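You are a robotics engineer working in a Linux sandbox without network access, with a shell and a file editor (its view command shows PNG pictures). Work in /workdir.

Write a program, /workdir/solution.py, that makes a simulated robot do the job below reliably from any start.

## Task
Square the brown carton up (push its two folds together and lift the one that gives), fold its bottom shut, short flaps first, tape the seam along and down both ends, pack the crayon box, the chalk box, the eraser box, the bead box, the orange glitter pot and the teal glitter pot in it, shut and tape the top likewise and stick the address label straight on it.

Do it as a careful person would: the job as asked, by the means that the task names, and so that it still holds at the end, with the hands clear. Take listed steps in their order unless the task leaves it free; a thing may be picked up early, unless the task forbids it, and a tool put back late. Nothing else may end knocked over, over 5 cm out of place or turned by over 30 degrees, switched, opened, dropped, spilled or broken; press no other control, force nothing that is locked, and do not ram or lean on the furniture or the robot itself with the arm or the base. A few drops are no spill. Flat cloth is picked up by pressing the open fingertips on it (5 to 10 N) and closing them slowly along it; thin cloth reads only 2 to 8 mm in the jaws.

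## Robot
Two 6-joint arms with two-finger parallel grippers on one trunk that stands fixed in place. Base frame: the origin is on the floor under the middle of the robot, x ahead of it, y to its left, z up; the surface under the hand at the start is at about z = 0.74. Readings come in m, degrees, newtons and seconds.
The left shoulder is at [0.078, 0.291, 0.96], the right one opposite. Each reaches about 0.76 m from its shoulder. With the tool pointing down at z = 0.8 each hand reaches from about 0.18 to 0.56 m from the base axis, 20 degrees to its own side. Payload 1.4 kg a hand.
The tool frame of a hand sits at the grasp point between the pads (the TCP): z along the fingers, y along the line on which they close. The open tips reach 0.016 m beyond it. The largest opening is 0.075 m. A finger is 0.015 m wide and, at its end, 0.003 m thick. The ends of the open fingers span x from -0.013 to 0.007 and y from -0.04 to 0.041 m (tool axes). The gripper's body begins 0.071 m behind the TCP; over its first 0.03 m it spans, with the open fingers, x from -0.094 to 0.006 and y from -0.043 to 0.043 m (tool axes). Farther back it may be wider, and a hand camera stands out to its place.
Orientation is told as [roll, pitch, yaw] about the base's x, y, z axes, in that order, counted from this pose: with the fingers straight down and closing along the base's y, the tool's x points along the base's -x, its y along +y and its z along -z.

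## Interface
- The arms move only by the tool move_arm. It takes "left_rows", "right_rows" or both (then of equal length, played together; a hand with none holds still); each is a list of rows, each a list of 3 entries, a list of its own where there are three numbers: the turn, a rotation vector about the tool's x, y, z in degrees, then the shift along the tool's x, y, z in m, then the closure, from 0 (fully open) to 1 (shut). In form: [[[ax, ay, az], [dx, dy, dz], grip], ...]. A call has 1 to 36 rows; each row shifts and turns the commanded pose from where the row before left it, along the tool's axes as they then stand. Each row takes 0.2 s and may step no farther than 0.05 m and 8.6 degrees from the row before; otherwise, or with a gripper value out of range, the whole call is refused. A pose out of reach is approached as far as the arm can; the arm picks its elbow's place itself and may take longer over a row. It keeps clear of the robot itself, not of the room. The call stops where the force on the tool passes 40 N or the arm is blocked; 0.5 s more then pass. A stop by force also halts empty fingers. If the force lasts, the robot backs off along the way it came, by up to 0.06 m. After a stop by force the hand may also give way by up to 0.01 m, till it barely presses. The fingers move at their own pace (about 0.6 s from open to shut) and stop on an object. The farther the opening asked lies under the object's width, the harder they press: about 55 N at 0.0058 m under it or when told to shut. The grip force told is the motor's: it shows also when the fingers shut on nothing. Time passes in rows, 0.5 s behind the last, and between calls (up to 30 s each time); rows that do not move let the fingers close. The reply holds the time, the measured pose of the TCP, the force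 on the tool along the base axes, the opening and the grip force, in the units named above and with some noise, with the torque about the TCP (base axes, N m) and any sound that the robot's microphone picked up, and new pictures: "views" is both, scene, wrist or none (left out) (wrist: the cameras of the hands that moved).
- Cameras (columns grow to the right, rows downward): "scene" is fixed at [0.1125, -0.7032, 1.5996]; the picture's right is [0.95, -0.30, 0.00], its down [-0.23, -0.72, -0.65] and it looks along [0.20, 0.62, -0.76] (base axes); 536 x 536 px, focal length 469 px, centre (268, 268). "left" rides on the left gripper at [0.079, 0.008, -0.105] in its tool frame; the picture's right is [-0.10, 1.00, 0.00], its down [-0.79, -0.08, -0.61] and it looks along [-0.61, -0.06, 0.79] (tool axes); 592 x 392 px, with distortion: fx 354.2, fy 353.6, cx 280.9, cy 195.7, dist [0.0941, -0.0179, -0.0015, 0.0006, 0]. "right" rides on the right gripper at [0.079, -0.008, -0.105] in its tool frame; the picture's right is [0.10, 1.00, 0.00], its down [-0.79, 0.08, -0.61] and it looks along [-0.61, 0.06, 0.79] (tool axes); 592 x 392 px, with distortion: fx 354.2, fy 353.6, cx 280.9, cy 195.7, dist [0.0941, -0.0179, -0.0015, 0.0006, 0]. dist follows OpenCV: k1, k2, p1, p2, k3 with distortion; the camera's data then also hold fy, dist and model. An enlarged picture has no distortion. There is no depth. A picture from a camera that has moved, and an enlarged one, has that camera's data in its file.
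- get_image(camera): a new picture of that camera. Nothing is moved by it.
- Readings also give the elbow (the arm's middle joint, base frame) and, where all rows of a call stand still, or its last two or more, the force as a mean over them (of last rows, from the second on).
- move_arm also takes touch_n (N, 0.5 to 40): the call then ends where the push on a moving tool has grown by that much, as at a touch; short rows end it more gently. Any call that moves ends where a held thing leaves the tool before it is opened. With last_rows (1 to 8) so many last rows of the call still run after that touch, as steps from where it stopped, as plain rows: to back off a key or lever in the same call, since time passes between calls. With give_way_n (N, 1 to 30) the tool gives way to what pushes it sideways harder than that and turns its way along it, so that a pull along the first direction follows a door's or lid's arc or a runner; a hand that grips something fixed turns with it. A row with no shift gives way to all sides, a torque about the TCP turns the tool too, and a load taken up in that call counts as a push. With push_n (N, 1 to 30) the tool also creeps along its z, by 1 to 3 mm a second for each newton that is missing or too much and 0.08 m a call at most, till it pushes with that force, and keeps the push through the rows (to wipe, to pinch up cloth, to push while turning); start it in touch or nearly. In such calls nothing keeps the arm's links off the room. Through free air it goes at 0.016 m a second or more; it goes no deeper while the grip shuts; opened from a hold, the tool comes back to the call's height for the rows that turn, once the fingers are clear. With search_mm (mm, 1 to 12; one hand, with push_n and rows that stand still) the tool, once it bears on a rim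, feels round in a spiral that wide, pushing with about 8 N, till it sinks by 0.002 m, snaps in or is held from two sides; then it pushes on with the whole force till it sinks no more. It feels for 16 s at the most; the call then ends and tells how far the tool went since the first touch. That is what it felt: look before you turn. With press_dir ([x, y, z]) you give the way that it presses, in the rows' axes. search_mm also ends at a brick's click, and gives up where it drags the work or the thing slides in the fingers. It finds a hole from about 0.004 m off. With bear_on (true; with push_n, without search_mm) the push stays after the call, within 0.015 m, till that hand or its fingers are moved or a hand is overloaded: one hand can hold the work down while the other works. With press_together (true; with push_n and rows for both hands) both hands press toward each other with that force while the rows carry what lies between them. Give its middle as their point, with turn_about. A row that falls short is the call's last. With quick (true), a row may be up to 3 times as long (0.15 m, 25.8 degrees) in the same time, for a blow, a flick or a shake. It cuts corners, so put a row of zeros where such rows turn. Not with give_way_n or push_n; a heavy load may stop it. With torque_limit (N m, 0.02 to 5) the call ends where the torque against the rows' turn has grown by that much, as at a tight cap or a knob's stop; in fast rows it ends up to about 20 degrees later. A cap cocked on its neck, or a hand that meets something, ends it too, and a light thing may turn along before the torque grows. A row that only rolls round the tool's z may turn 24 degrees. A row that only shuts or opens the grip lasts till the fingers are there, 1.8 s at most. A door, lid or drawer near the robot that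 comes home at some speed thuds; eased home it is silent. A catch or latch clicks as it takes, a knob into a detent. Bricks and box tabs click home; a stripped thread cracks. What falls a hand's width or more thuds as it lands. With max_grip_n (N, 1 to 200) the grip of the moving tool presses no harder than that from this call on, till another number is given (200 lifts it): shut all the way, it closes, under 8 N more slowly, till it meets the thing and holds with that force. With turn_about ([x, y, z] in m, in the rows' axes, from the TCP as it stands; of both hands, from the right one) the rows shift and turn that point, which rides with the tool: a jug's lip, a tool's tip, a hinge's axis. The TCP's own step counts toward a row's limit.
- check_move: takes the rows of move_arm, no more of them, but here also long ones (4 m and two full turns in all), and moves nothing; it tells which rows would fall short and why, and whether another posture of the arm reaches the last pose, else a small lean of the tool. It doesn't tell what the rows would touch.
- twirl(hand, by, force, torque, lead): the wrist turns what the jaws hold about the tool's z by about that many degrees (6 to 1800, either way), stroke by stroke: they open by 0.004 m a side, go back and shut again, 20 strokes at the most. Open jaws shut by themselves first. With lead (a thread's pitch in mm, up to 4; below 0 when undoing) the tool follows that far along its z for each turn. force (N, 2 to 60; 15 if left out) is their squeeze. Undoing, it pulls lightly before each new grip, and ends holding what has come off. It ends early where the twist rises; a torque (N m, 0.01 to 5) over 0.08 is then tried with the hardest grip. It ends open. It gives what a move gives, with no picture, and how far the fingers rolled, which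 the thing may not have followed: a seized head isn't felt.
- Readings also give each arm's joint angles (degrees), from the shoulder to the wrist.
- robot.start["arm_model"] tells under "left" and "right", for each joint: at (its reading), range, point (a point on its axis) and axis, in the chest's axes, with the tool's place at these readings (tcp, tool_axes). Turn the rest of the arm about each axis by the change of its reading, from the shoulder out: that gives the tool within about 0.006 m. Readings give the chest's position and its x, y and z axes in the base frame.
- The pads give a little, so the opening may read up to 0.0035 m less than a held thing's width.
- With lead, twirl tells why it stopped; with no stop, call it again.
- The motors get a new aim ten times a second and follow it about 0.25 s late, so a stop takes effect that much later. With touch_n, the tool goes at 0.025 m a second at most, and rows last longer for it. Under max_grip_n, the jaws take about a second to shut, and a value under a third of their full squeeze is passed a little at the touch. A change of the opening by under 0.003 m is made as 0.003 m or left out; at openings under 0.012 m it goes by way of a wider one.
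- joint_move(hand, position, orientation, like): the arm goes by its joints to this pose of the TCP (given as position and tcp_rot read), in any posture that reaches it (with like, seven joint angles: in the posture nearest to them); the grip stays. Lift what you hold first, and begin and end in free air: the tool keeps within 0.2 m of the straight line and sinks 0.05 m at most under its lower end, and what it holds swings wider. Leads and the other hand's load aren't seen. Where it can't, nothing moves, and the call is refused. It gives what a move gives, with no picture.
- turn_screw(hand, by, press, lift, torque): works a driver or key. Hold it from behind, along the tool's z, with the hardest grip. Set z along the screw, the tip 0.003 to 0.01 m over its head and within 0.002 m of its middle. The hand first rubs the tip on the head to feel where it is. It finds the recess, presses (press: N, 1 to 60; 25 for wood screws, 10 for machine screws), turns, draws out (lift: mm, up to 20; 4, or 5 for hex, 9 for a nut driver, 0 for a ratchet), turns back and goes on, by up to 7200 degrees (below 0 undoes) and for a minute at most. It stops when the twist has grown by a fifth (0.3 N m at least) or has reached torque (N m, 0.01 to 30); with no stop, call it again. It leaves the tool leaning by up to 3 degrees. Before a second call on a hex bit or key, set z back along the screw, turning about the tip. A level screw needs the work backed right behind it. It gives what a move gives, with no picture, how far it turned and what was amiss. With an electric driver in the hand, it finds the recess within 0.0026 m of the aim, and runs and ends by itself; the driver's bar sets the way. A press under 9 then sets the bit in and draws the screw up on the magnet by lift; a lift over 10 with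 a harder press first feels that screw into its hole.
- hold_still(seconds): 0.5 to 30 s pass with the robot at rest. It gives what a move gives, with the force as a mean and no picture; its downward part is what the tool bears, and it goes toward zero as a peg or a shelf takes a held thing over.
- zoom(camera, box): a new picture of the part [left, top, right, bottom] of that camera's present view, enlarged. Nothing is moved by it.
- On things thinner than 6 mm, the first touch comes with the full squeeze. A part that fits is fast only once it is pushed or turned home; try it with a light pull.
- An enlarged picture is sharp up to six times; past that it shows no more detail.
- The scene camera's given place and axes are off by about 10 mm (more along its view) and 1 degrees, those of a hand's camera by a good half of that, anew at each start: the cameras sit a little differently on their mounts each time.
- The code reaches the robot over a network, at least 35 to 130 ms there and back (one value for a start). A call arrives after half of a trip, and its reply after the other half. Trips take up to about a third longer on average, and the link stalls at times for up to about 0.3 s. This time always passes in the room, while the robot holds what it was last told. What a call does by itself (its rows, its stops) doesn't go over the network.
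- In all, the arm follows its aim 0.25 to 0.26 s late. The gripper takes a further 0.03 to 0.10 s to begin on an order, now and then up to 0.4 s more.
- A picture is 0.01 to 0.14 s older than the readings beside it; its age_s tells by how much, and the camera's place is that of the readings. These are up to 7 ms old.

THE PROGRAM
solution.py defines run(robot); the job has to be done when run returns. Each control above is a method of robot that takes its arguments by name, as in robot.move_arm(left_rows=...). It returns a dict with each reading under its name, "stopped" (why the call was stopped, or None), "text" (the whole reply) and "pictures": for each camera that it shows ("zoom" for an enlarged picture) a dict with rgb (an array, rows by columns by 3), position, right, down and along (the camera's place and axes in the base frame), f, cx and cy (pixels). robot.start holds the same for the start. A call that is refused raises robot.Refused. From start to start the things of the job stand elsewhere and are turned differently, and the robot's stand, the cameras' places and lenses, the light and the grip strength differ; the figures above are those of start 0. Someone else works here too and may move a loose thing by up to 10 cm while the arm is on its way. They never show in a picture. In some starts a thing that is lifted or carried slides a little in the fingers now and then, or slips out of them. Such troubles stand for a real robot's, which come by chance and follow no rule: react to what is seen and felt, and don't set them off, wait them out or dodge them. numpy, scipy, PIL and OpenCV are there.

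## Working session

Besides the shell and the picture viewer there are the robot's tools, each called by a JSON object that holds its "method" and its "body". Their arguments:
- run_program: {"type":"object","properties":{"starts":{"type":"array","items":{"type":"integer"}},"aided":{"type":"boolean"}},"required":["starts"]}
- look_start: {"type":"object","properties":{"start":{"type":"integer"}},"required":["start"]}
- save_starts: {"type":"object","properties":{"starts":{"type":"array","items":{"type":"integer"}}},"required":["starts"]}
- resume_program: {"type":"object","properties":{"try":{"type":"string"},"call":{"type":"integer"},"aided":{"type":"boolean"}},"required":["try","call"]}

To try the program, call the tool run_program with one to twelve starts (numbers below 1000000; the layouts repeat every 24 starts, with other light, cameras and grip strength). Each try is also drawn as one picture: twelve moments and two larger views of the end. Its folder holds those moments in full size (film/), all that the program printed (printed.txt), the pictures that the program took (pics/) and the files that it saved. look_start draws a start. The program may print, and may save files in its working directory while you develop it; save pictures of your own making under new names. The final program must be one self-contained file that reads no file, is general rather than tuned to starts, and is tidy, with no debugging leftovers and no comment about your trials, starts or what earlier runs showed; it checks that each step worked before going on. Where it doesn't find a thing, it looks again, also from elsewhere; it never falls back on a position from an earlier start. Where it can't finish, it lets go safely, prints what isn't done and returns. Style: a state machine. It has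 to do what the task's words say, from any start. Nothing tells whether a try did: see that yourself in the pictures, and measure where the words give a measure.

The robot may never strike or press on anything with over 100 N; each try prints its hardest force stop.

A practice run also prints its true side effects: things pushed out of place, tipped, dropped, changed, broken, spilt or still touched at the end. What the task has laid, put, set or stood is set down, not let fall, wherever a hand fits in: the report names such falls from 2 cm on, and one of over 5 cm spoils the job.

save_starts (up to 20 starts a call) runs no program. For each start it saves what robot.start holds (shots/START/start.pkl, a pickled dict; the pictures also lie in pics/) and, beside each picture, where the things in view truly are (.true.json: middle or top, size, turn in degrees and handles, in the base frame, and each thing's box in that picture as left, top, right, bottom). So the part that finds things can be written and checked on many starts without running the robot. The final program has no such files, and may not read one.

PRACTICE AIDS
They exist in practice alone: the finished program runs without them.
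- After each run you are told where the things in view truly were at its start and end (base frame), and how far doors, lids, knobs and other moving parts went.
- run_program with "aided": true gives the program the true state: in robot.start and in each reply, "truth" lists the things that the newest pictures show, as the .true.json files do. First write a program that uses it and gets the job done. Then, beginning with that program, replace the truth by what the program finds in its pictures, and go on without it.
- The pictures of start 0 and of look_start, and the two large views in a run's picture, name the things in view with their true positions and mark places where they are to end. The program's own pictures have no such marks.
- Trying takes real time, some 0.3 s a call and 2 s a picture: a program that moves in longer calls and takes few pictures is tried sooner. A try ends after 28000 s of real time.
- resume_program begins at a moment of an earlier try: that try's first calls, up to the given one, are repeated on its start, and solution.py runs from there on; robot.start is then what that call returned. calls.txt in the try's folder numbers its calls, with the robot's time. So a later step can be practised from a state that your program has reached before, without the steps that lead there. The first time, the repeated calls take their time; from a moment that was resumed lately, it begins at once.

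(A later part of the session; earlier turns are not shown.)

```bash
cd /workdir; cat src/g7_see.py | grep -v '^\s*$'
```

```text
# ---------------------------------------------------------------- finding things
#
# A thing is found by painting its outline over a picture and moving it until it covers its own colours.
def tint(own, otherwise=0.3):
    """Evidence for a thing in each pixel: 1 for its own colour, -1 for the table's."""
    return lambda rgb: np.where(own(rgb), 1, np.where(is_table(rgb), -1, otherwise)).astype(np.float32)
def hued(hues, saturations, values=(45, 999)):
    return lambda rgb: coloured(rgb, hues, saturations, values)
def is_bright_green(rgb):
    return coloured(rgb, (105, 160), (.28, 1)) & (rgb[..., 1] - (rgb[..., 0] + rgb[..., 2]) / 2 > 41)
def is_white(rgb):
    return coloured(rgb, (0, 360), (0, .2), (135, 999)) & ~is_table(rgb)
def drum(x, y, radius, low, high):
    return np.array([vec(x + radius * cos(a), y + radius * sin(a), z) for a in range(0, 360, 20) for z in (low, high)])
def brick(low, high, frame=BASE):
    return corners_of(block(frame, low, high))
# A look has layers, each a tint and the convex parts that have it, and the ways that the thing may be turned.
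Look = namedtuple("Look", "layers yaws")
COLOURS = {"crayon box": hued((41, 70), (.38, 1)), "chalk box": is_bright_green,
           "eraser box": hued((250, 285), (.25, 1)), "bead box": hued((318, 352), (.14, .6)),
           "orange glitter pot": hued((14, 35), (.57, 1), (150, 999)), "teal glitter pot": hued((174, 196), (.42, 1))}
CARD_FACE = Pose(np.zeros(3), rot(Y, 25))
LOOKS = {name: Look([(tint(COLOURS[name]), [drum(0, 0, good.size[0] / 2, 0, good.size[2]) if is_round(good) else rim(good)])],
                    [0] if is_round(good) else range(0, 180, 10)) for name, good in GOODS.items()}
LOOKS["gun"] = Look([(tint(hued((348, 372), (.42, 1)), -.6),
                      [drum(.032, .009, .034, .052, .056), brick((-.153, -.028, .013), (-.028, -.006, .045))])], range(0, 360, 8))
LOOKS["feeder"] = Look([(tint(hued((190, 260), (.08, .6), (10, 130)), 0), [brick((-.031, -.058, 0), (.083, .058, .072))]),
                        (tint(is_white, -.6), [brick((*-LABEL / 2, .075), (*LABEL / 2, .075))])], range(0, 360, 10))
LOOKS["card"] = Look([(tint(is_white, .5), [brick((0, -.21, 0), (.003, .21, .297), CARD_FACE)])], range(-40, 41, 10))
BOARD = tint(hued((14, 50), (.24, .9), (25, 999)), -.1)
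Fit = namedtuple("Fit", "found own contrast seen")
UNSEEN = Fit(None, 0.0, 0.0, 0.0)
class View:
    """A picture redrawn round a point, as evidence for the layers of a look."""
    SIZE = 200
    def __init__(self, camera, middle, radius, tints):
        away = middle - camera.pose.p
        self.pose = Pose(camera.pose.p, axes(away, x=camera.pose.R[:, 0]))
        self.f = self.SIZE / 2 * np.sqrt(max(dot(away, away) / radius ** 2 - 1, .7))
        across = (np.arange(self.SIZE) - (self.SIZE - 1) / 2) / self.f
        spots = self.pose @ np.stack(np.broadcast_arrays(across, across[:, None], 1.0), -1)
        self.rgb, self.seen = camera.colours(spots)
        self.evidence = [test(self.rgb) * self.seen for test in tints]
    def project(self, points):
        local = self.pose.local(points)
        return local[..., :2] * (self.f / np.maximum(local[..., 2:], .02)) + (self.SIZE - 1) / 2
    def masks(self, layers):
        picture = np.zeros((self.SIZE, self.SIZE), np.uint8)
        for number, parts in enumerate(layers, 1):
            for part in parts:
                cv2.fillConvexPoly(picture, cv2.convexHull((16 * self.project(part) + .5).astype(np.int32)), number, shift=4)
        return [(picture == number + 1).view(np.uint8) for number in range(len(layers))]
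    def score(self, layers):
        return sum(cv2.mean(evidence, mask)[0] * cv2.countNonZero(mask)
                   for evidence, mask in zip(self.evidence, self.masks(layers)))
    def evidence_round(self, layers):
        """For the last layer: the evidence within its outline and round it, and how much of it is seen."""
        mask = self.masks(layers)[-1]
        ring = cv2.dilate(mask, np.ones((17, 17), np.uint8)) > cv2.dilate(mask, np.ones((5, 5), np.uint8))
        within = self.evidence[-1][(mask > 0) & self.seen]
        return within, self.evidence[-1][ring & self.seen], len(within) / max(mask.sum(), 1)
def judged(views, found, layers):
    within, ring, seen = zip(*(view.evidence_round(layers) for view in views))
    within, ring = np.concatenate(within), np.concatenate(ring)
    if min(len(within), len(ring)) < 20:
        return UNSEEN
    return Fit(found, (within == 1).mean(), within.mean() - ring.mean(), sum(seen))
def search(score, spread, rounds=20):
    """The numbers with the highest score, sought at random in a cloud that narrows round the best ones."""
    random, size = np.random.default_rng(0), 12 + 4 * len(spread)
    weights = np.log(size // 4 + .5) - np.log(np.arange(1, size // 4 + 1))
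    weights /= weights.sum()
    best, cloud = np.zeros(len(spread)), np.diag(np.square(spread) + 1e-14)
    for _ in range(rounds):
        steps = random.normal(size=(size, len(spread))) @ np.linalg.cholesky(cloud).T
        good = steps[np.argsort([-score(best + step) for step in steps])[:len(weights)]]
        best, cloud = best + weights @ good, .5 * cloud + .5 * good.T @ (good * weights[:, None])
    return best
def layers_at(look, place):
    return [[place @ part for part in parts] for _, parts in look.layers]
def views_of(cameras, points, margin, tints):
    middle = (points.min(0) + points.max(0)) / 2
    return [View(camera, middle, np.linalg.norm(points - middle, axis=1).max() + margin, tints) for camera in cameras]
def locate(cameras, look, place, spread=.01, turns=(0,)):
    """Where a thing lies that is near a place, turned from it by about one of these angles."""
    anchor = place @ look.layers[0][1][0].mean(0)
    starts = [place.turned(rot(Z, turn), anchor) for turn in turns]
    points = np.vstack([part for start in starts for parts in layers_at(look, start) for part in parts])
    views = views_of(cameras, points, .01 + 2 * spread, [test for test, _ in look.layers])
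    def score(place):
        return sum(view.score(layers_at(look, place)) for view in views)
    def varied(x):
        return start.turned(rot(Z, x[2]), anchor).shifted(vec(x[0], x[1], 0))
    start = max(starts, key=score)
    found = varied(search(lambda x: score(varied(x)), (spread, spread, 8.0 * (len(look.yaws) > 1))))
    return judged(views, found, layers_at(look, found))
def spot(camera, look):
    """The likeliest place of a thing anywhere in a picture."""
    test, (part, *_) = look.layers[0]
    anchor, step = part.mean(0), .002
    size = np.sqrt(part[:, :2].var(0).mean())
    points = grid((.1, -.75), (1.05, .75), step, TABLE + (part[:, 2].max() + anchor[2]) / 2)
    colours, seen = camera.colours(points)
    own = cv2.resize(((test(colours) == 1) & seen).astype(np.float32), None, fx=.5, fy=.5, interpolation=cv2.INTER_AREA)
    points = points[:2 * own.shape[0]:2, :2 * own.shape[1]:2]
    density = cv2.GaussianBlur(own, (0, 0), .35 * size / step) - cv2.GaussianBlur(own, (0, 0), size / step)
    fits = []
    for _ in range(3):
        at = points[np.unravel_index(density.argmax(), density.shape)]
        density[np.linalg.norm(points - at, axis=-1) < 2 * size] = 0
        fit = locate([camera], look, level(*(at - anchor)[:2], TABLE, 0), size / 3, look.yaws)
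        fits.append(fit if fit is UNSEEN else locate([camera], look, fit.found, size / 6, (0, 90)[:1 + (len(look.yaws) == 18)]))
    return max(fits, key=lambda fit: fit.own * fit.contrast * min(fit.seen / .4, 1))
def table_top(camera):
    """The corners of what a picture shows of the table."""
    points = grid((.1, -.9), (1.3, .9), .005, TABLE)
    colours, seen = camera.colours(points)
    pieces, _ = ndimage.label(ndimage.binary_opening(is_table(colours) & seen, iterations=3))
    sizes = np.bincount(pieces.ravel())
    green = points[(pieces > 0) & (sizes[pieces] > 400)][:, :2]
    return cv2.convexHull(green.astype(np.float32))[:, 0]
def grounded(carton):
    return carton._replace(pose=carton.pose.shifted((TABLE - panel_corners(carton)[..., 2].min()) * Z))
def panel_corners(carton):
    return np.array([corners_of(panel) for panel in carton.panels])
def open_edges(carton, eye):
    """Points on the edges of the upper flaps and on the corners of the walls, their directions,
    which of them lie on a cut edge that shows the board's flutes, and which are in sight."""
    panels = carton.panels
    frames, halves = stack([panel.pose for panel in panels]), np.array([panel.half for panel in panels])
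    along = np.linspace(-.85, .85, 6)
    spots = vec(*[(0, t, 1) for t in np.linspace(-.9, .9, 20)], *[(0, s, t) for s in (1, -1) for t in along])
    points = frames.p[:8, None] + np.einsum("nij,nkj->nki", frames.R[:8], spots * halves[:8, None])
    directions = np.where(spots[:, 2:] == 1, frames.R[:8, None, :, 1], frames.R[:8, None, :, 2])
    points, directions = points.reshape(-1, 3), directions.reshape(-1, 3)
    start, end = (np.einsum("nji,nkj->nki", frames.R, p - frames.p[:, None]) for p in (points, eye[None]))
    part = start[..., :1] / (start[..., :1] - end[..., :1] + 1e-9)
    crossed = (np.abs(start + part * (end - start))[..., 1:] < halves[:, None, 1:]).all(-1)
    cut = np.outer(np.arange(8) > 3, spots[:, 2] == 1).ravel()
    return points, directions, cut, ~(crossed & (np.abs(start[..., 0]) > .005) & (part[..., 0] > 0)).any(0)
def locate_carton(cameras, carton, spread=.012, turn=6.0, shear=0.0, bend=(6.0,) * 4):
    """The carton as it stands or lies, from a guess and how far its place, corner and upper flaps may be off."""
    views = views_of(cameras, panel_corners(carton).reshape(-1, 3), .015 + 2 * spread, [BOARD])
    slopes = [np.dstack(np.gradient(cv2.GaussianBlur(np.log(view.rgb.sum(-1) + 30), (0, 0), .9))[::-1]) * view.seen[..., None]
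              for view in views]
    spreads = vec(spread, spread, turn, shear, *bend)
    def varied(x):
        pose = carton.pose.turned(rot(Z, x[2]), carton.pose.p).shifted(vec(x[0], x[1], 0))
        return grounded(Carton(pose, carton.corner + x[3], tuple(np.clip(carton.upper + x[4:], -40, 100)), carton.lower))
    def score(x, sharp=0.0):
        guess = varied(x)
        total = sum(view.score([panel_corners(guess)]) for view in views) - 12 * np.sum(np.log1p((x / (spreads + 1e-6)) ** 2 / 2))
        for view, slope in zip(views, slopes) if sharp else ():
            points, directions, cut, shown = open_edges(guess, view.pose.p)
            pixels = view.project(points)
            along = unit(view.project(points + .01 * directions) - pixels)
            there = cv2.remap(slope, pixels[None].astype(np.float32), None, cv2.INTER_LINEAR)[0]
            step, flutes = np.abs(dot(there, along[:, ::-1] * vec(-1, 1))), np.abs(dot(there, along)) * cut
            total += sharp * (np.minimum(step / .06, 1) + 1.5 * np.minimum(flutes / .04, 1)) @ shown
        return total
    x = search(score, spreads, 16)
    for _ in range(3):
        before = x
        for side in np.argsort(bend)[::-1][:np.count_nonzero(bend)]:
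            x = max((x + (angle - carton.upper[side] - x[4 + side]) * np.eye(8)[4 + side] for angle in np.arange(-25, 101, 2.5)),
                    key=lambda x: score(x, 6))
        settled = np.abs(x - before).max() < 12
        fine = np.minimum(spreads, vec(.002, .002, 1, 1.5, 3, 3, 3, 3) * (1 if settled else 4))
        x = x + search(lambda step: score(x + step, 6), fine, 12)
        if settled:
            break
    return judged(views, varied(x), [panel_corners(varied(x))])
def tape_on(camera, points, across):
    """The part of these points on a face of the carton that show tape, which is less blue than the board beside it."""
    colours, seen = camera.colours(points + vec(-.052, 0, .052)[:, None, None] * across)
    blue = colours[..., 2] / (colours[..., 0] + 1)
    beside = np.where(seen, blue, 9)[::2].min(0)
    seen = seen[1] & (beside < 9)
    return (blue[1] < beside - .09)[seen].mean() if seen.mean() > .3 else np.nan
def tape_on_lid(camera, carton):
    points = vec(*[(x, y, HINGE_HEIGHT[LEFT] + SKIN) for x in np.linspace(-.095, .095, 20) for y in (-.006, .006)])
    return tape_on(camera, carton.pose @ points, carton.pose.R[:, 1])
def tape_on_end(camera, carton, end):
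    points = vec(*[(end * END, y, HINGE_HEIGHT[LEFT] - z) for y in np.linspace(-.012, .012, 5) for z in (.012, .017, .022)])
    return tape_on(camera, carton.pose @ points, carton.pose.R[:, 1])
def is_sure(fit, seen=.5):
    return fit.own > .15 and fit.contrast > .8 and fit.seen > seen
def outline_of(name, place):
    """The block that the arms keep away from."""
    if name in GOODS:
        return solid(GOODS[name], place)
    return {"gun": block(place, (-.155, -.065, 0), (.155, .065, .06)), "feeder": feeder_under(place.shifted(.075 * Z)),
            "card": block(place @ CARD_FACE, (0, -.21, 0), (.15, .21, .3))}[name]
class Eyes:
    """Knows where the things lie, and looks for them again when asked."""
    LOOKOUTS = (("left", .45, .35), ("right", .45, -.35), ("left", .6, .15), ("right", .6, -.1), ("left", .35, .1))
    def __init__(self, body):
        self.body, self.places, self.table = body, {}, None
    def on_table(self, points):
        """How far points lie within the table's edges."""
        return inside(self.table, points)
    def note(self, name, place):
        self.places[name], self.body.things[name] = place, outline_of(name, place)
        return place
    def beside_carton(self, name, camera):
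        """The picture, with what the carton may hide of one of the goods marked as unseen."""
        carton = self.body.things.get("carton")
        if name in GOODS and isinstance(carton, Carton):
            camera = camera.placed(camera.pose)
            camera.clear = camera.clear.copy()
            points = panel_corners(carton).reshape(-1, 3)
            if camera.pose.local(points)[:, 2].min() > .03:
                cv2.fillConvexPoly(camera.clear, cv2.convexHull(camera.project(points).astype(np.int32)), 0)
        return camera
    def overviews(self):
        """Pictures of the table: from the scene camera, and then from hands that are free to look round."""
        body = self.body
        body.park(*body.idle)
        camera = body.overview()
        if self.table is None:
            self.table = table_top(camera)
        yield camera.confine(self.table)
        for hand, x, y in self.LOOKOUTS:
            if hand in body.idle:
                camera = body.view(hand, vec(x, y, TABLE), .4)
                body.park(hand)
                yield camera.confine(self.table)
    def seek(self, *names):
        """Look for things all over the table; give the names of those that were not found."""
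        missing = list(names)
        for camera in self.overviews():
            for name in list(missing):
                fit = spot(self.beside_carton(name, camera), LOOKS[name]); seen(name, fit, [camera])
                if is_sure(fit, .4):
                    self.note(name, fit.found)
                    missing.remove(name)
            if not missing:
                break
        return missing
    def find(self, name):
        if self.seek(name):
            raise Trouble(f"the {name} is not to be seen")
        return self.places[name]
    def confirm(self, name, hand):
        """Whether a hand's camera, or else the scene camera, shows the thing about where it was; notes just where."""
        was, cameras = self.places[name], [self.body.picture(hand)]
        if name in GOODS:
            cameras.append(self.beside_carton(name, self.body.look(was.p, .12)))
        fit = locate(cameras, LOOKS[name], was, .006); seen(name, fit, cameras)
        if is_sure(fit, .2):
            return near(self.note(name, fit.found), was, .012, 8)
        self.find(name)
        return False
    def flat(self, guess=None):
        """The frame of the flat carton: near a guess, or anywhere on the table."""
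        body = self.body
        flat = guess and flat_from_edges([body.look(guess.p, .28)], guess)
        for camera in () if flat else self.overviews():
            flat = spot_flat(camera)
            close = flat and (body.look(flat.p, .28) if near(camera.pose, body.scene.pose, .1, 10) else camera)
            flat = flat and facing_of_flat(close, flat)
            flat = flat and (flat_from_edges([close], flat) or flat)
            if flat:
                break
        if not flat:
            raise Trouble("the flat carton is not to be seen")
        body.things["carton"] = moved(FLAT, flat); seen("flat", flat, [])
        return flat
    def glance(self, guess, hand, **doubt):
        """The carton as the scene camera and a hand's camera show it just now; the guess if they do not."""
        cameras = [self.body.picture(hand), self.body.look(guess.pose.p + .03 * Z, .26)]
        fit = locate_carton(cameras, guess, spread=.008, turn=3, **doubt); seen("carton", fit, cameras, guess, doubt)
        self.body.things["carton"] = fit.found if fit.own > .7 and fit.contrast > 1.4 else guess
        return self.body.things["carton"]
    def carton(self, guess, views=1, **doubt):
        """The carton as it is now, from a guess and at least so many views; None if it is not like that."""
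        body = self.body
        points = panel_corners(guess).reshape(-1, 3)
        body.things["carton"] = guess
        body.unblock(points)
        cameras = [body.look(points.mean(0), .26)]
        for hand in [None] + body.idle[::-1]:
            if hand:
                cameras.append(body.view(hand, guess.pose.p, .38, guess.pose.R @ vec(-SIDE[hand], 0, 1)))
                body.park(hand)
            if len(cameras) < min(views, 1 + len(body.idle)):
                continue
            fit = locate_carton(cameras, guess, **doubt); seen("carton", fit, cameras, guess, doubt)
            if fit.own > .7 and fit.contrast > 1.55 and fit.seen > .55:
                body.things["carton"] = fit.found
                return fit.found
        return None
    def tape_missing(self, carton):
        """Whether the seam or an end wall is seen to lack tape."""
        body = self.body
        parts = [tape_on_lid(body.look(carton.pose.p + .04 * Z, .15), carton)]
        for hand, end in zip(HANDS, (-1, 1)):
            camera = body.view(hand, carton.pose @ vec(end * END, 0, .025), .24, carton.pose.R @ vec(end, 0, .5)); keep(camera, "tape_" + hand); dump(camera, "tape_" + hand, carton=carton)
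            parts.append(tape_on_end(camera, carton, end))
            body.park(hand)
        log("  tape seen", np.round(parts, 2))
        return (np.array(parts) < (.92, .4, .4)).any()
    def in_carton(self, name, carton):
        """Whether the left hand's camera, from over the carton, shows one of the goods in it."""
        good, camera = GOODS[name], self.body.picture("left"); keep(camera, "in_" + name)
        colours, seen = camera.colours(carton.pose @ grid((-.1, -.07), (.1, .07), .003, FLOOR + good.goes_to[2] + good.size[2])); log("   in carton", (COLOURS[name](colours) & seen).sum(), seen.mean().round(2))
        return (COLOURS[name](colours) & seen).sum() > 8
    def label(self, place, slope=0.0):
        """The label near its place on the lid, sloping down to it by this much; None if it is not there."""
        sheet = brick((-LABEL[0], -LABEL[1] / 2, 0), (0, LABEL[1] / 2, 0), Pose(LABEL[0] / 2 * X, rot(Y, slope)))
        cameras = [self.body.look(place.p, .15)]
        fit = locate(cameras, Look([(tint(is_white, -.6), [sheet])], (0, 180)), place, .012); seen("label", fit, cameras, place)
        return fit.found if fit.own > .5 and fit.seen > .3 else None
    def posture(self, guess):
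        """The carton as it stands while it is being turned over. Its outline is the same either way up."""
        body = self.body
        body.park(*HANDS)
        cameras = [body.look(guess.pose.p, .32)]
        for hand in HANDS:
            cameras.append(body.view(hand, guess.pose.p, .42, vec(-.5, SIDE[hand], .8)))
            body.park(hand)
        for spread, turn in ((.02, 8), (.06, 25)):
            fits = [locate_carton(cameras, carton, spread, turn, bend=(0,) * 4) for carton in postures(guess)[:2]]; [seen("carton", fit, cameras, guess, {}) for fit in fits]
            fit = max(fits, key=lambda fit: fit.own * fit.contrast)
            if fit.own > .88 and fit.contrast > 1.55:
                upright = fit is fits[0] and not tape_on_lid(cameras[0], fit.found) > .5; log("  tape on lid", tape_on_lid(cameras[0], fit.found))
                body.things["carton"] = postures(fit.found)[2] if upright else fit.found
                return body.things["carton"]
        raise Trouble("the carton is not as expected")
```

```bash
cd /workdir; cat > dev/strip.py <<'EOF'
"""python3 dev/strip.py [out] : src/*.py without the development calls"""
import ast, glob, sys, re
DEBUG = {'log', 'dbg', 'arms', 'seen', 'keep', 'dump', 'inside_view', 'label_view', 'snap'}
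text = ''.join(open(f).read() for f in sorted(glob.glob('/workdir/src/*.py')))
def is_debug(s):
    if isinstance(s, ast.If): return not s.orelse and all(map(is_debug, s.body))
    if not isinstance(s, ast.Expr): return False
    v = s.value.elt if isinstance(s.value, ast.ListComp) else s.value
    return isinstance(v, ast.Call) and isinstance(v.func, ast.Name) and v.func.id in DEBUG
spans = []
def walk(n):
    for c in ast.iter_child_nodes(n):
        if isinstance(c, ast.stmt) and is_debug(c): spans.append((c.lineno - 1, c.col_offset, c.end_lineno - 1, c.end_col_offset))
        else: walk(c)
walk(ast.parse(text))
lines = text.split('\n')
for a, i, b, j in sorted(spans, reverse=True):
    before, after = lines[a][:i], lines[b][j:]
    if before.strip(): lines[a:b + 1] = [before.rstrip().rstrip(';') + after]
    elif after.strip(): lines[a:b + 1] = [before + after.lstrip('; ')]
    else: del lines[a:b + 1]
out = '\n'.join(lines)
ast.parse(out)
for w in ('traceback', 'ints(', 'robot.calls', 'log(', 'dbg', '; '):
    for k, l in enumerate(out.split('\n')):
        if w in l and not (w == 'log(' and 'np.log' in l) and not (w == 'ints(' and 'joints(' in l or 'points(' in l) and not (w == '; ' and not re.search(r'\); \w', l)): print('LEFT', k + 1, l.strip()[:120])
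open(sys.argv[1] if len(sys.argv) > 1 else '/workdir/solution.py', 'w').write(out)
print(len(lines), 'lines; longest', max(map(len, lines)))
EOF
python3 - <<'EOF'
exec(open('dev/ed.py').read())
sub('g6_label', """plans.append((pick_costs[pick] + lay_costs[lay] + crowding(vec(pin), 16), pinch, at_feeder[pick], at_lid[lay], ints(vec(picks[pick], lays[lay], pin))))""",
"""plans.append((pick_costs[pick] + lay_costs[lay] + crowding(vec(pin), 16), pinch, at_feeder[pick], at_lid[lay])); ROOMS[pinch] = ints(vec(picks[pick], lays[lay], pin))""".split('; ROOMS')[0])
sub('g6_label', """_, pinch, pick, lay, _ = min(plans)""", """_, pinch, pick, lay = min(plans)""")
EOF
python3 dev/strip.py tmp/clean.py; python3 -m pyflakes tmp/clean.py 2>&1 | head; cat dev/off.py
```

```text
2940 lines; longest 139
python3.13: No module named pyflakes
import sys,json,glob,pickle; sys.path.insert(0,'/workdir/tmp')
from lib import *
np.set_printoptions(precision=3, suppress=True, linewidth=200)
class FakeRobot:
    def __init__(s,n=12): s.start=pickle.load(open('/workdir/shots/%d/start.pkl'%n,'rb'))
def fake_body():
    b=Body(FakeRobot())
    for h,a in b.arms.items(): a.q=a.aim=a.angles(PARK[h])
    return b
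def truth(n):
    T={}
    for f in sorted(glob.glob('/workdir/shots/%d/pics/*.true.json'%n)):
        j=json.load(open(f))
        for t in (j['things'] if isinstance(j,dict) else j): T[t['name']]=t
    return T
def log(*a): print(*a)
def ints(v): return '(' + ','.join('%d' % round(x) for x in v) + ')'
import lib; lib.log=log
def why(b,h,poses,obstacles=(),width=None):
    out=[]
    for P in poses:
        q=b.arms[h].angles(P); m,r=b.arms[h].balls(q[None],width); s='j%s:%.0f'%(ints(q),room_in_joints(q))
        if len(obstacles):
            d=np.array([distance_to(o,m[0])-r for o in obstacles]); k=np.unravel_index(d.argmin(),d.shape); s+=' o%d b%d %.0f'%(k[0],k[1],1000*d.min())
        out.append(s)
    print('   ',' | '.join(out))
lib.ints=ints; lib.dbg=lib.arms=lambda *a,**k: None
EDGE={0:.18,1:.25,2:.20,3:.26,4:.33,5:.31,6:.30,7:.29,8:.27,9:.26,10:.27,11:.34,12:.24,13:.20,14:.30,15:.31,16:.22,17:.38,18:.31,19:.19,20:.30,21:.30,22:.2,23:.21}
def work_spot_of(n):
    x=float(np.clip(.47,EDGE[n]+.125,max(EDGE[n]+.30,.45))); return x,-.05-.5*max(x-.47,0),-38
def flat_truth(T):
    if 'brown carton' in T: t=T['brown carton']; return level(*t['centre'][:2],TABLE,t['yaw'])@level(.0732,0,0,0)
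    t=T['brown carton back wall']; return level(*t['centre'][:2],TABLE,heading(t['axis'])+90)@level(-.0765,0,0,0)
```

```bash
cd /workdir; python3 - <<'EOF'
s=open('dev/dry.py').read()
s=s.replace("_pinch=StandingUp.pinch; StandingUp.pinch=lambda s: (_pinch(s),True)[1]\n","""_stand=StandingUp.stand
def stand(s): W['width'][s.hand]=.003; _log('  stand room',s.hand,round(s.room)); _stand(s); W['width'][s.hand]=0
StandingUp.stand=stand
_lf=Folding.left_flap
def lf(s,b):
    b.left.grip=min(b.left.grip,.99); W['width']['left']=.003; _lf(s,b)
Folding.left_flap=lf
def glance(self,guess,hand,**d): self.body.things['carton']=guess; return guess
Eyes.glance=glance
def posture(self,guess): self.body.park(*HANDS); self.body.things['carton']=guess; return guess
Eyes.posture=posture; Eyes.tape_missing=lambda s,c: False; Eyes.in_carton=lambda *a: True; Eyes.label=lambda s,p,slope=0: p
lib.traceback=traceback; lib.keep=lib.dump=lambda *a,**k: None
""")
s=s.replace("print('L%d sim %.0fs cpu %.0fs'%(n,W['t'],time.time()-t0),{k:v for k,v in c.items() if k in('make_room','place_flat','pack','return_gun')},err)","print('L%d sim %.0fs cpu %.0fs'%(n,W['t'],time.time()-t0),{k:v for k,v in c.items() if k in('make_room','place_flat','pack','return_gun')},err,'TODO',job.todo)\n    open('/workdir/tmp/dry%d.txt'%n,'w').write('\\n'.join(LINES))")
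s=s.replace("('TROUBLE','!!','  gun rest','  work','  slide','  squaring')","('TROUBLE','!!','  slide')")
s=s.replace("        if a!='-v': dry(int(a))","        if a!='-v': dry(int(a)); sys.stdout.flush()")
open('dev/dry.py','w').write(s)
EOF
cat src/*.py > tmp/lib.py; cd dev; time OMP_NUM_THREADS=1 python3 dry.py 14
```

```text
stand_up: the flap is not between the jaws
stand_up: the flap is not between the jaws
stand_up: the flap is not between the jaws
stand_up: the flap is not between the jaws
stand_up: the flap is not between the jaws
stand_up: giving up
L14 sim 169s cpu 22s {'make_room': 1, 'place_flat': 1, 'return_gun': 1}  TODO ['square the carton up', 'fold the bottom shut and tape it', 'pack the crayon box', 'pack the chalk box', 'pack the eraser box', 'pack the bead box', 'pack the orange glitter pot', 'pack the teal glitter pot', 'fold the top shut and tape it', 'stick the label on']
      TROUBLE stand_up the flap is not between the jaws 
      TROUBLE stand_up the flap is not between the jaws 
      TROUBLE stand_up the flap is not between the jaws 
      TROUBLE stand_up the flap is not between the jaws 
      TROUBLE stand_up the flap is not between the jaws 
real	0m22.547s
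user	0m20.555s
sys	0m1.895s
```

```bash
cd /workdir; python3 - <<'EOF'
s=open('dev/dry.py').read()
s=s.replace("def stand(s): W['width'][s.hand]=.003; _log('  stand room',s.hand,round(s.room)); _stand(s); W['width'][s.hand]=0","def stand(s): s.arm.grip=min(s.arm.grip,.99); W['width'][s.hand]=.003; _log('  stand room',s.hand,round(s.room)); _stand(s); W['width'][s.hand]=0")
open('dev/dry.py','w').write(s)
EOF
cd dev; (OMP_NUM_THREADS=1 nohup python3 dry.py 14 12 0 1 18 11 17 2 6 13 16 19 22 23 3 4 5 7 8 9 10 15 20 21 > ../tmp/dry_all.txt 2>&1 &) ; cd ..; cat > dev/y2.py <<'EOF'
def experiment(job, body):
    drive(job, ('label',), 1)
EOF
dev/b.sh dev/y2.py runs/117_start14/ck_0669_tape.pkl
```

```text
resume: runs/117_start14/ck_0669_tape.pkl
```

{"method": "resume_program", "body": {"try": "117_start14", "call": 669, "aided": true}}

```text
start 14: the program ran to its end; ended at 1521 s after 83 calls; force stops 0; side effects: none; picture: runs/118_start14/film.png
truly, at the start (base frame, m): brown carton middle [0.458, 0.111, 0.742], turned -97.0 degrees; crayon box middle [0.397, 0.357, 0.75], turned -139.0 degrees; brown carton inside top [0.419, 0.116, 0.818], turned -97.0 degrees; chalk box middle [0.515, 0.395, 0.752], turned -133.0 degrees; eraser box middle [0.652, 0.281, 0.754], turned -88.0 degrees; bead box middle [0.668, 0.488, 0.755], turned 157.0 degrees; orange glitter pot middle [0.612, 0.379, 0.761], turned -89.0 degrees; teal glitter pot middle [0.458, 0.507, 0.761], turned 27.0 degrees; address label middle [0.58, -0.406, 0.815], turned -89.0 degrees; brown carton back bottom flap middle [0.357, -0.027, 0.751], turned to 0.0 degrees (shut 90.0, open 0.0); brown carton back wall middle [0.44, -0.037, 0.751], turned to 178.0 degrees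 (shut 90.0, open 0.0); brown carton front bottom flap middle [0.375, 0.122, 0.742], turned to 0.0 degrees (shut 90.0, open 0.0); brown carton left bottom flap middle [0.383, 0.151, 0.748], turned to 0.0 degrees (shut 90.0, open 0.0); brown carton left wall middle [0.462, 0.141, 0.748], turned to 2.0 degrees (shut 90.0, open 0.0); brown carton back top flap middle [0.523, -0.048, 0.751], turned to 0.0 degrees (shut 90.0, open 0.0); brown carton front top flap middle [0.542, 0.101, 0.742], turned to 0.0 degrees (shut 90.0, open 0.0)
truly, at the end (base frame, m): brown carton middle [0.433, -0.111, 0.787], turned 143.0 degrees; address label middle [0.58, -0.406, 0.815], turned -89.0 degrees; red tape gun middle [0.314, -0.482, 0.769], turned 49.0 degrees
truly, parts that move: brown carton back bottom flap turns from 90 (shut) to 0 (open) degrees: 0 at the start, 0 to 90.1 on the way, 90 at the end; brown carton back wall turns from 90 (shut) to 0 (open) degrees: 178 at the start, 92.3 to 178 on the way, 92.3 at the end; brown carton front bottom flap turns from 90 (shut) to 0 (open) degrees: 0 at the start, 0 to 90.1 on the way, 90 at the end; brown carton left bottom flap turns from 90 (shut) to 0 (open) degrees: 0 at the start, 0 to 89.8 on the way, 89.7 at the end; brown carton left wall turns from 90 (shut) to 0 (open) degrees: 2 at the start, 2 to 87.7 on the way, 87.7 at the end; brown carton back top flap turns from 90 (shut) to 0 (open) degrees: 0 at the start, -0.3 to 90.3 on the way, 90.3 at the end; brown carton front top flap turns from 90 (shut) to 0 (open) degrees: 0 at the start, 0 to 90.3 on the way, 90.2 at the end; brown carton right wall turns from 90 (shut) to 0 (open) degrees: 87.7 at the start, 87.7 to 87.7 on the way, 87.7 at the end
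check_tape: the tape does not hold the flaps
check_tape: the tape does not hold the flaps
state review todo 3
```

```bash
cd /workdir; dev/l.sh 4 0.55 check_tape review trouble | cut -c1-200; cat tmp/dry_all.txt
```

```text
/workdir/runs/118_start14
== tape #669 t1356 wall 0
   #674 gun (317,-482) 49 o0.84 c1.40 s0.36 err (1,5) 1
#681 t1374 gun r (295,-534,743) e(2,0,-2) r(0,0,0) f(1,0,0) w22 F6 L(10,-7,-13)
   #683 carton (473,-45,788) -36 th90 (90,90,90,92) o0.88 c1.86 s0.79 |  Rb:90
  #692 t1395 move_arm !!  heard: rip
  #692 (-121,-42,-15,3,0) (-118,1,-47) trim (0,-1,11)
  #693 (-118,-42,-15,5,0) (-119,0,-45) trim (0,-1,12)
  #694 t1397 move_arm !!  heard: rip
  #694 (-118,-31,-15,5,0) (-118,2,-35) trim (0,-2,15)
  #695 (-118,-22,-15,5,0) (-118,1,-28) trim (0,-3,19)
  #696 t1399 move_arm !!  heard: rip
  #696 (-118,-16,-15,5,0) (-117,-1,-17) trim (0,-2,19)
  #697 (-118,-13,-15,5,0) (-118,-2,-14) trim (0,-1,20)
  #698 (-118,-10,-15,4,0) (-117,-1,-10) trim (0,-1,20)
  #699 (-118,-7,-15,4,0) (-117,0,-6) trim (0,-1,20)
  #700 t1403 move_arm !!  heard: rip
  #700 (-118,-4,-15,4,0) (-110,1,3) trim (0,-1,16)
  #701 (-118,-1,-15,4,0) (-76,9,10) trim (0,-7,9)
  #702 t1405 move_arm !!  heard: rip
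  #702 (-76,12,-10,0,-3) (-65,-3,8) trim (-7,-5,0)
  #703 (-94,12,1,0,-6) (-71,-2,8) trim (-14,-4,0)
  #704 t1408 move_arm !!  heard: rip
  #704 (-75,12,6,0,-6) (-75,-2,7) trim (-14,-3,0)
  #705 t1410 move_arm !!  heard: rip
  #705 (-50,12,12,0,-6) (-68,-1,8) trim (-3,-2,0)
  #706 t1412 move_arm !!  heard: rip
  #706 (-20,12,20,0,-6) (-29,-1,7) trim (3,-2,0)
#706 t1412 begun l (424,-5,842) e(1,-5,6) r(-2,-1,0) f(1,0,-15) w70 F15 L(10,9,-17) | r (483,-18,1040) e(4,-4,-5) r(0,0,0) f(-1,0,-4) w22 F7 L(-10,9,-10)
  attitude left (20,18,11,20,20,13,20) (17,-94,-31)
#711 t1422 held l (507,2,842) e(-2,-1,3) r(0,-1,0) f(-1,-1,-17) w0 F20 L(10,9,-10) | r (481,-18,1039) e(3,-3,-5) r(0,0,0) f(-2,-1,-4) w22 F5 L(-10,9,-10)
  #712 t1424 move_arm !!  heard: rip
  #712 (10,12,28,0,-6) (9,0,7) trim (3,-2,0)
  #713 t1426 move_arm !!  heard: rip
  #713 (45,12,36,0,-6) (45,1,8) trim (3,-2,0)
  #714 t1428 move_arm !!  heard: rip
  #714 (75,12,44,0,-6) (75,2,8) trim (3,-3,0)
  #715 t1430 move_arm !!  heard: rip
  #715 (99,12,50,0,-6) (94,4,8) trim (5,-6,0)
  #716 (101,6,52,0,-3) (99,0,8) trim (7,-5,0)
  #717 (105,6,52,0,-3) (112,0,-1) trim (2,-5,0)
  #718 (113,-8,52,-3,-1) (115,6,-21) trim (-1,-9,7)
  #719 t1434 move_arm !!  heard: rip
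  #719 (115,-21,52,-9,0) (113,2,-22) trim (0,-10,7)
  #720 t1435 move_arm !!  heard: rip
  #720 (115,-30,52,-9,0) (113,-2,-27) trim (0,-9,5)
  #721 (115,-42,52,-9,0) (113,-6,-39) trim (0,-5,3)
  #722 t1438 move_arm !!  heard: snap
  #722 (115,-42,38,-7,0) (113,-5,-39) trim (0,-2,1)
  #723 (115,-42,25,-7,0) (119,-8,-38) trim (0,3,-1)
#724 t1442 cut l (506,2,842) e(-2,-1,4) r(-1,-1,-1) f(-1,-1,-18) w0 F19 L(10,9,-10) | r (318,97,1073) e(0,0,-5) r(1,0,0) f(-4,-3,3) w22 F8 L(-10,-9,10)
   #732 gun (316,-476) 50 o0.84 c1.40 s0.32 err (2,6) 1
== check_tape #735 t1470 wall 199
   #736 carton (474,-45,788) -36 th90 (90,90,6,3) o0.95 c1.93 s1.00 | 
#736 t1470 trouble l (240,563,931) e(-2,1,-3) r(0,0,0) f(0,0,7) w0 F4 L(-10,-9,10) | r (132,-601,929) e(0,2,-5) r(1,0,-1) f(-1,0,7) w50 F3 L(-10,-9,10)
   #737 trouble 
TROUBLE check_tape the tape does not hold the flaps 
== review #739 t1476 wall 210
   #748 carton (473,-46,788) -37 th92 (85,83,90,91) o0.95 c1.91 s2.93 |  Rb:90
== check_tape #748 t1498 wall 241
   #749 carton (472,-45,788) -36 th92 (85,83,6,3) o0.95 c1.93 s1.00 | 
#749 t1498 trouble l (238,562,931) e(-4,0,-3) r(0,0,0) f(0,-1,-2) w75 F2 L(10,9,10) | r (131,-601,930) e(0,1,-4) r(0,0,0) f(0,1,-3) w75 F1 L(10,9,10)
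   #750 trouble 
TROUBLE check_tape the tape does not hold the flaps 
== review #752 t1521 wall 259
end #752 t1521 wall 259 ['fold the top shut and tape it', 'stick the label on', 'put the tape gun back']

L14 sim 851s cpu 71s {'make_room': 1, 'place_flat': 1, 'pack': 6, 'return_gun': 2}  TODO []
        slide 3 of 3 (-60,80,0) (129,129,129)
      HIT ('fold', 'both', 'arms') -14
      HIT ('fold', 'left', 'stand') -13
L12 sim 907s cpu 81s {'make_room': 3, 'place_flat': 2, 'pack': 6, 'return_gun': 2}  TODO []
        slide 3 of 3 (-184,0,3) (175,182,190)
        slide 6 of 6 (-60,80,0) (109,103,97,91,85,78)
      HIT ('true_up', 'both', 'arms') -5
      HIT ('fold', 'both', 'arms') -14
      HIT ('fold', 'left', 'stand') -13
L0 sim 881s cpu 86s {'make_room': 3, 'place_flat': 2, 'pack': 6, 'return_gun': 1}  TODO []
        slide 13 of 13 (-65,125,3) (73,91,107,113,122,138,157,182,190,183,161,149,119)
      HIT ('square', 'left', 'orange glitter pot') -1
      HIT ('fold', 'left', 'stand') -18
      HIT ('fold', 'both', 'arms') -18
      HIT ('tape', 'right', 'stand') -14
      HIT ('label', 'right', 'feeder') -8
L1 sim 924s cpu 84s {'make_room': 3, 'place_flat': 2, 'pack': 6, 'return_gun': 2}  TODO []
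        slide 8 of 8 (-120,125,3) (183,181,179,175,171,167,132,116)
        slide 3 of 3 (-60,80,0) (129,129,129)
      HIT ('true_up', 'both', 'arms') -5
      HIT ('fold', 'both', 'arms') -14
      HIT ('fold', 'left', 'stand') -13
      HIT ('label', 'right', 'feeder') -7
L18 sim 937s cpu 84s {'make_room': 2, 'place_flat': 2, 'pack': 7, 'return_gun': 2}  TODO []
        slide 10 of 10 (-120,125,3) (191,192,194,194,190,187,184,176,153,120)
        slide 6 of 6 (-60,80,0) (109,103,97,91,85,78)
      HIT ('fold', 'both', 'arms') -14
      HIT ('fold', 'left', 'stand') -13
      HIT ('label', 'right', 'feeder') -8
L11 sim 895s cpu 77s {'make_room': 2, 'place_flat': 1, 'pack': 8, 'return_gun': 1}  TODO []
      HIT ('fold', 'both', 'arms') -19
      HIT ('pack', 'left', 'teal glitter pot') 2
      HIT ('fold', 'left', 'stand') -5
```

View /workdir/tmp/m.png

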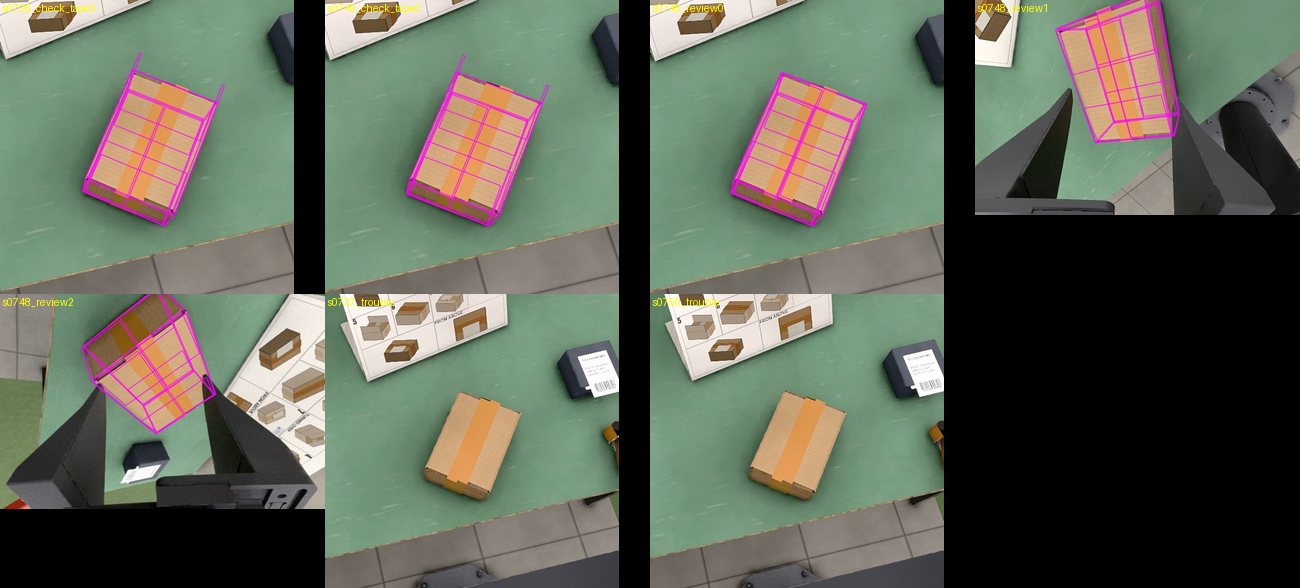

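```bash
cd /workdir; python3 - <<'EOF'
exec(open('dev/ed.py').read())
sub('g7_see', """            x = max((x + (angle - carton.upper[side] - x[4 + side]) * np.eye(8)[4 + side] for angle in np.arange(-25, 101, 2.5)),
                    key=lambda x: score(x, 6))""", """            changes = [change for change in np.arange(-25, 101, 2.5) - carton.upper[side] if abs(change) <= 4 * bend[side]]
            x = max((x + (change - x[4 + side]) * np.eye(8)[4 + side] for change in changes), key=lambda x: score(x, 6))""")
sub('h_job', '''    def review(self):
        """After trouble with the flaps, see from all sides how they stand."""
        self.carton = self.carton._replace(upper=(70.0, 70.0, 25.0, 45.0))
        carton = self.see_carton(views=3, spread=.025, turn=10, shear=4, bend=(25,) * 4)
        return "check_tape" if min(carton.upper[RIGHT:]) > 78 else "centre"
''', '''    def see_flaps(self):
        """See from all sides how the upper flaps stand; tell whether they are shut."""
        self.carton = self.carton._replace(upper=(70.0, 70.0, 25.0, 45.0))
        carton = self.see_carton(views=3, spread=.025, turn=10, shear=4, bend=(25,) * 4)
        if min(carton.upper[RIGHT:]) > 78:
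            self.carton = carton._replace(upper=SHUT)
        return self.carton.upper == SHUT

    def review(self):
        return "check_tape" if self.see_flaps() else "centre"
''')
sub('h_job', '''        carton = self.see_carton(bend=(0, 0, 15, 15))
        if min(carton.upper) < 78:
            raise Trouble("the tape does not hold the flaps")
        carton = self.carton = carton._replace(upper=SHUT)
        if self.eyes.tape_missing(carton):
            return "centre"
''', '''        self.carton = self.see_carton(bend=(0,) * 4)._replace(upper=SHUT)
        if self.eyes.tape_missing(self.carton):
            self.see_flaps()
            return "centre"
''')
sub('g3_tape', '''        for z in (-LEG, -.031, -.022, *np.arange(-.016, .02, .003)):
            self.roll(wall, z, -15, 5 if z < -.012 else 3.5)
            if z > -.02 and self.roller[0] > wall + .009:
                break
''', '''        for z in (-LEG, -.031, -.022, -.015):
            self.roll(wall, z, -15, 5)
        for z in np.arange(-.011, .025, .003):
            round_edge = np.clip((self.roller[2] + .008) / .016, 0, 1) * 70
            self.roll(wall + .014 * (1 - cos(round_edge)), z, -15, 3.5 * cos(round_edge), -3 * sin(round_edge))
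            if self.roller[0] > wall + .009:
                break
''')
sub('g3_tape', '''        """Up the far wall, over its edge and on until the roller holds both flaps.

        The soft arm springs ahead as the roller clears the edge, so the roller first goes back to the edge."""''', '''        """Up the far wall, over its edge and on until the roller holds both flaps.

        The push turns downward round the edge, or else the soft arm would spring ahead and leave a gap."""''')
EOF
dev/b.sh dev/y2.py runs/117_start14/ck_0669_tape.pkl
```

```text
resume: runs/117_start14/ck_0669_tape.pkl
```

{"method": "resume_program", "body": {"try": "117_start14", "call": 669}}

```text
start 14: the program ran to its end; ended at 1491 s after 74 calls; force stops 0; side effects: none; picture: runs/119_start14/film.png
truly, at the start (base frame, m): brown carton middle [0.458, 0.111, 0.742], turned -97.0 degrees; crayon box middle [0.397, 0.357, 0.75], turned -139.0 degrees; brown carton inside top [0.419, 0.116, 0.818], turned -97.0 degrees; chalk box middle [0.515, 0.395, 0.752], turned -133.0 degrees; eraser box middle [0.652, 0.281, 0.754], turned -88.0 degrees; bead box middle [0.668, 0.488, 0.755], turned 157.0 degrees; orange glitter pot middle [0.612, 0.379, 0.761], turned -89.0 degrees; teal glitter pot middle [0.458, 0.507, 0.761], turned 27.0 degrees; address label middle [0.58, -0.406, 0.815], turned -89.0 degrees; brown carton back bottom flap middle [0.357, -0.027, 0.751], turned to 0.0 degrees (shut 90.0, open 0.0); brown carton back wall middle [0.44, -0.037, 0.751], turned to 178.0 degrees (shut 90.0, open 0.0); brown carton front bottom flap middle [0.375, 0.122, 0.742], turned to 0.0 degrees (shut 90.0, open 0.0); brown carton left bottom flap middle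 [0.383, 0.151, 0.748], turned to 0.0 degrees (shut 90.0, open 0.0); brown carton left wall middle [0.462, 0.141, 0.748], turned to 2.0 degrees (shut 90.0, open 0.0); brown carton back top flap middle [0.523, -0.048, 0.751], turned to 0.0 degrees (shut 90.0, open 0.0); brown carton front top flap middle [0.542, 0.101, 0.742], turned to 0.0 degrees (shut 90.0, open 0.0)
truly, at the end (base frame, m): brown carton middle [0.433, -0.111, 0.787], turned 143.0 degrees; address label middle [0.58, -0.406, 0.815], turned -89.0 degrees; red tape gun middle [0.311, -0.482, 0.769], turned 49.0 degrees
truly, parts that move: brown carton back bottom flap turns from 90 (shut) to 0 (open) degrees: 0 at the start, 0 to 0 on the way, 0 at the end; brown carton back wall turns from 90 (shut) to 0 (open) degrees: 178 at the start, 92.3 to 178 on the way, 92.3 at the end; brown carton front bottom flap turns from 90 (shut) to 0 (open) degrees: 0 at the start, 0 to 0 on the way, 0 at the end; brown carton left bottom flap turns from 90 (shut) to 0 (open) degrees: 0 at the start, 0 to 0 on the way, 0 at the end; brown carton left wall turns from 90 (shut) to 0 (open) degrees: 2 at the start, 2 to 87.7 on the way, 87.7 at the end; brown carton back top flap turns from 90 (shut) to 0 (open) degrees: 0 at the start, 0 to 90.3 on the way, 90.3 at the end; brown carton front top flap turns from 90 (shut) to 0 (open) degrees: 0 at the start, 0 to 90.3 on the way, 90.2 at the end; brown carton left top flap turns from 90 (shut) to 0 (open) degrees: 90 at the start, 90 to 90 on the way, 90 at the end
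state label todo 2
```

```bash
cd /workdir; dev/l.sh 3 0.6 tape_left tape_right check_tape | grep -v heard | cut -c1-160 | sed -n '5,22p;36,50p'; cat tmp/dry_all.txt | tail -n +30 | grep -v "'fold', 'both'\|'fold', 'left', 'stand'"
```

```text
   #683 carton (473,-45,788) -36 th90 (90,90,90,94) o0.88 c1.86 s0.79 | 
  #692 (-121,-42,-15,3,0) (-117,1,-43) trim (0,-1,9)
  #693 (-117,-42,-15,5,0) (-117,0,-43) trim (0,-1,9)
  #694 (-117,-31,-15,5,0) (-117,1,-35) trim (0,-2,12)
  #695 (-117,-22,-15,5,0) (-117,0,-26) trim (0,-2,14)
  #696 (-117,-15,-15,5,0) (-117,-1,-17) trim (0,-1,15)
  #697 (-117,-11,-15,4,0) (-116,0,-13) trim (0,-1,17)
  #698 (-117,-8,-15,4,0) (-116,-1,-9) trim (0,-1,17)
  #699 (-117,-5,-15,4,0) (-108,1,4) trim (0,-2,12)
  #700 (-97,12,-10,0,-3) (-86,3,7) trim (-7,-4,0)
  #701 (-93,12,2,0,-6) (-86,0,7) trim (-4,-4,0)
  #702 (-75,12,6,0,-6) (-82,0,7) trim (0,-4,0)
  #703 (-50,12,12,0,-6) (-55,0,6) trim (3,-4,0)
  #704 (-20,12,20,0,-6) (-19,1,6) trim (2,-5,0)
#704 t1410 begun l (424,-5,842) e(1,-5,6) r(-2,-1,0) f(1,0,-15) w70 F16 L(10,9,-17) | r (477,-14,1039) e(1,-4,-6) r(-1,0,0) f(-1,0,-4) w22 F5 L(-14,9,-10)
  attitude left (20,18,8,18,20,10,20) (17,-94,-31)
#709 t1421 held l (509,1,843) e(1,-2,5) r(0,0,0) f(1,-2,-18) w0 F22 L(10,9,-15) | r (476,-14,1039) e(0,-3,-6) r(-1,0,-1) f(-1,-1,-3) w22 F4 L(-14,9,-10)
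  #710 (10,12,28,0,-6) (9,1,6) trim (3,-5,0)
== check_tape #733 t1468 wall 205
   #734 carton (474,-46,788) -37 th90 (90,90,90,90) o0.97 c1.95 s1.00 | 
  tape seen [1. 1. 1.]
== label #743 t1491 wall 223
end #743 t1491 wall 223 ['stick the label on', 'put the tape gun back']

      HIT ('label', 'right', 'feeder') -8
L11 sim 895s cpu 77s {'make_room': 2, 'place_flat': 1, 'pack': 8, 'return_gun': 1}  TODO []
      HIT ('pack', 'left', 'teal glitter pot') 2
pack: the left arm cannot reach
label: the right arm cannot reach
label: the right arm cannot reach
label: the right arm cannot reach
label: the right arm cannot reach
label: the right arm cannot reach
label: giving up
L17 sim 1052s cpu 79s {'make_room': 1, 'place_flat': 1, 'pack': 7, 'return_gun': 2}  TODO ['stick the label on']
      TROUBLE pack the left arm cannot reach 
      TROUBLE label the right arm cannot reach 
      TROUBLE label the right arm cannot reach 
      TROUBLE label the right arm cannot reach 
      TROUBLE label the right arm cannot reach 
      TROUBLE label the right arm cannot reach 
        slide 3 of 3 (0,80,0) (127,127,127)
      HIT ('tape', 'both', 'arms') -4
      HIT ('pack', 'left', 'teal glitter pot') 2
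      HIT ('pack', 'left', 'joints') -1
      HIT ('label', 'right', 'feeder') -5
L2 sim 876s cpu 77s {'make_room': 2, 'place_flat': 1, 'pack': 6, 'return_gun': 2}  TODO []
        slide 6 of 6 (-60,80,0) (109,103,96,89,82,74)
      HIT ('square', 'left', 'bead box') -6
      HIT ('true_up', 'both', 'arms') -5
      HIT ('label', 'right', 'stand') -6
      HIT ('label', 'right', 'joints') -1
L6 sim 863s cpu 77s {'make_room': 2, 'place_flat': 2, 'pack': 6, 'return_gun': 1}  TODO []
        slide 3 of 3 (-184,0,3) (114,128,142)
      HIT ('label', 'right', 'feeder') -9
label: the right arm cannot reach
label: the right arm cannot reach
label: the right arm cannot reach
label: the right arm cannot reach
label: the right arm cannot reach
label: giving up
L13 sim 1030s cpu 94s {'make_room': 3, 'place_flat': 2, 'pack': 6, 'return_gun': 1}  TODO ['stick the label on']
        slide 7 of 7 (-184,0,3) (66,78,94,109,124,139,154)
      TROUBLE label the right arm cannot reach 
      TROUBLE label the right arm cannot reach 
      TROUBLE label the right arm cannot reach 
      TROUBLE label the right arm cannot reach 
      TROUBLE label the right arm cannot reach 
      HIT ('label', 'right', 'feeder') -10
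```

View /workdir/tmp/m.png

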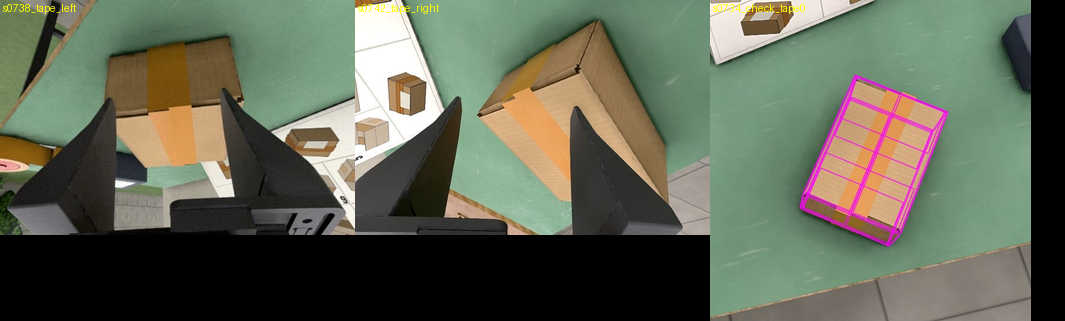

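```bash
cd /workdir; dev/b.sh dev/y1.py
```

```text
(no output)
```

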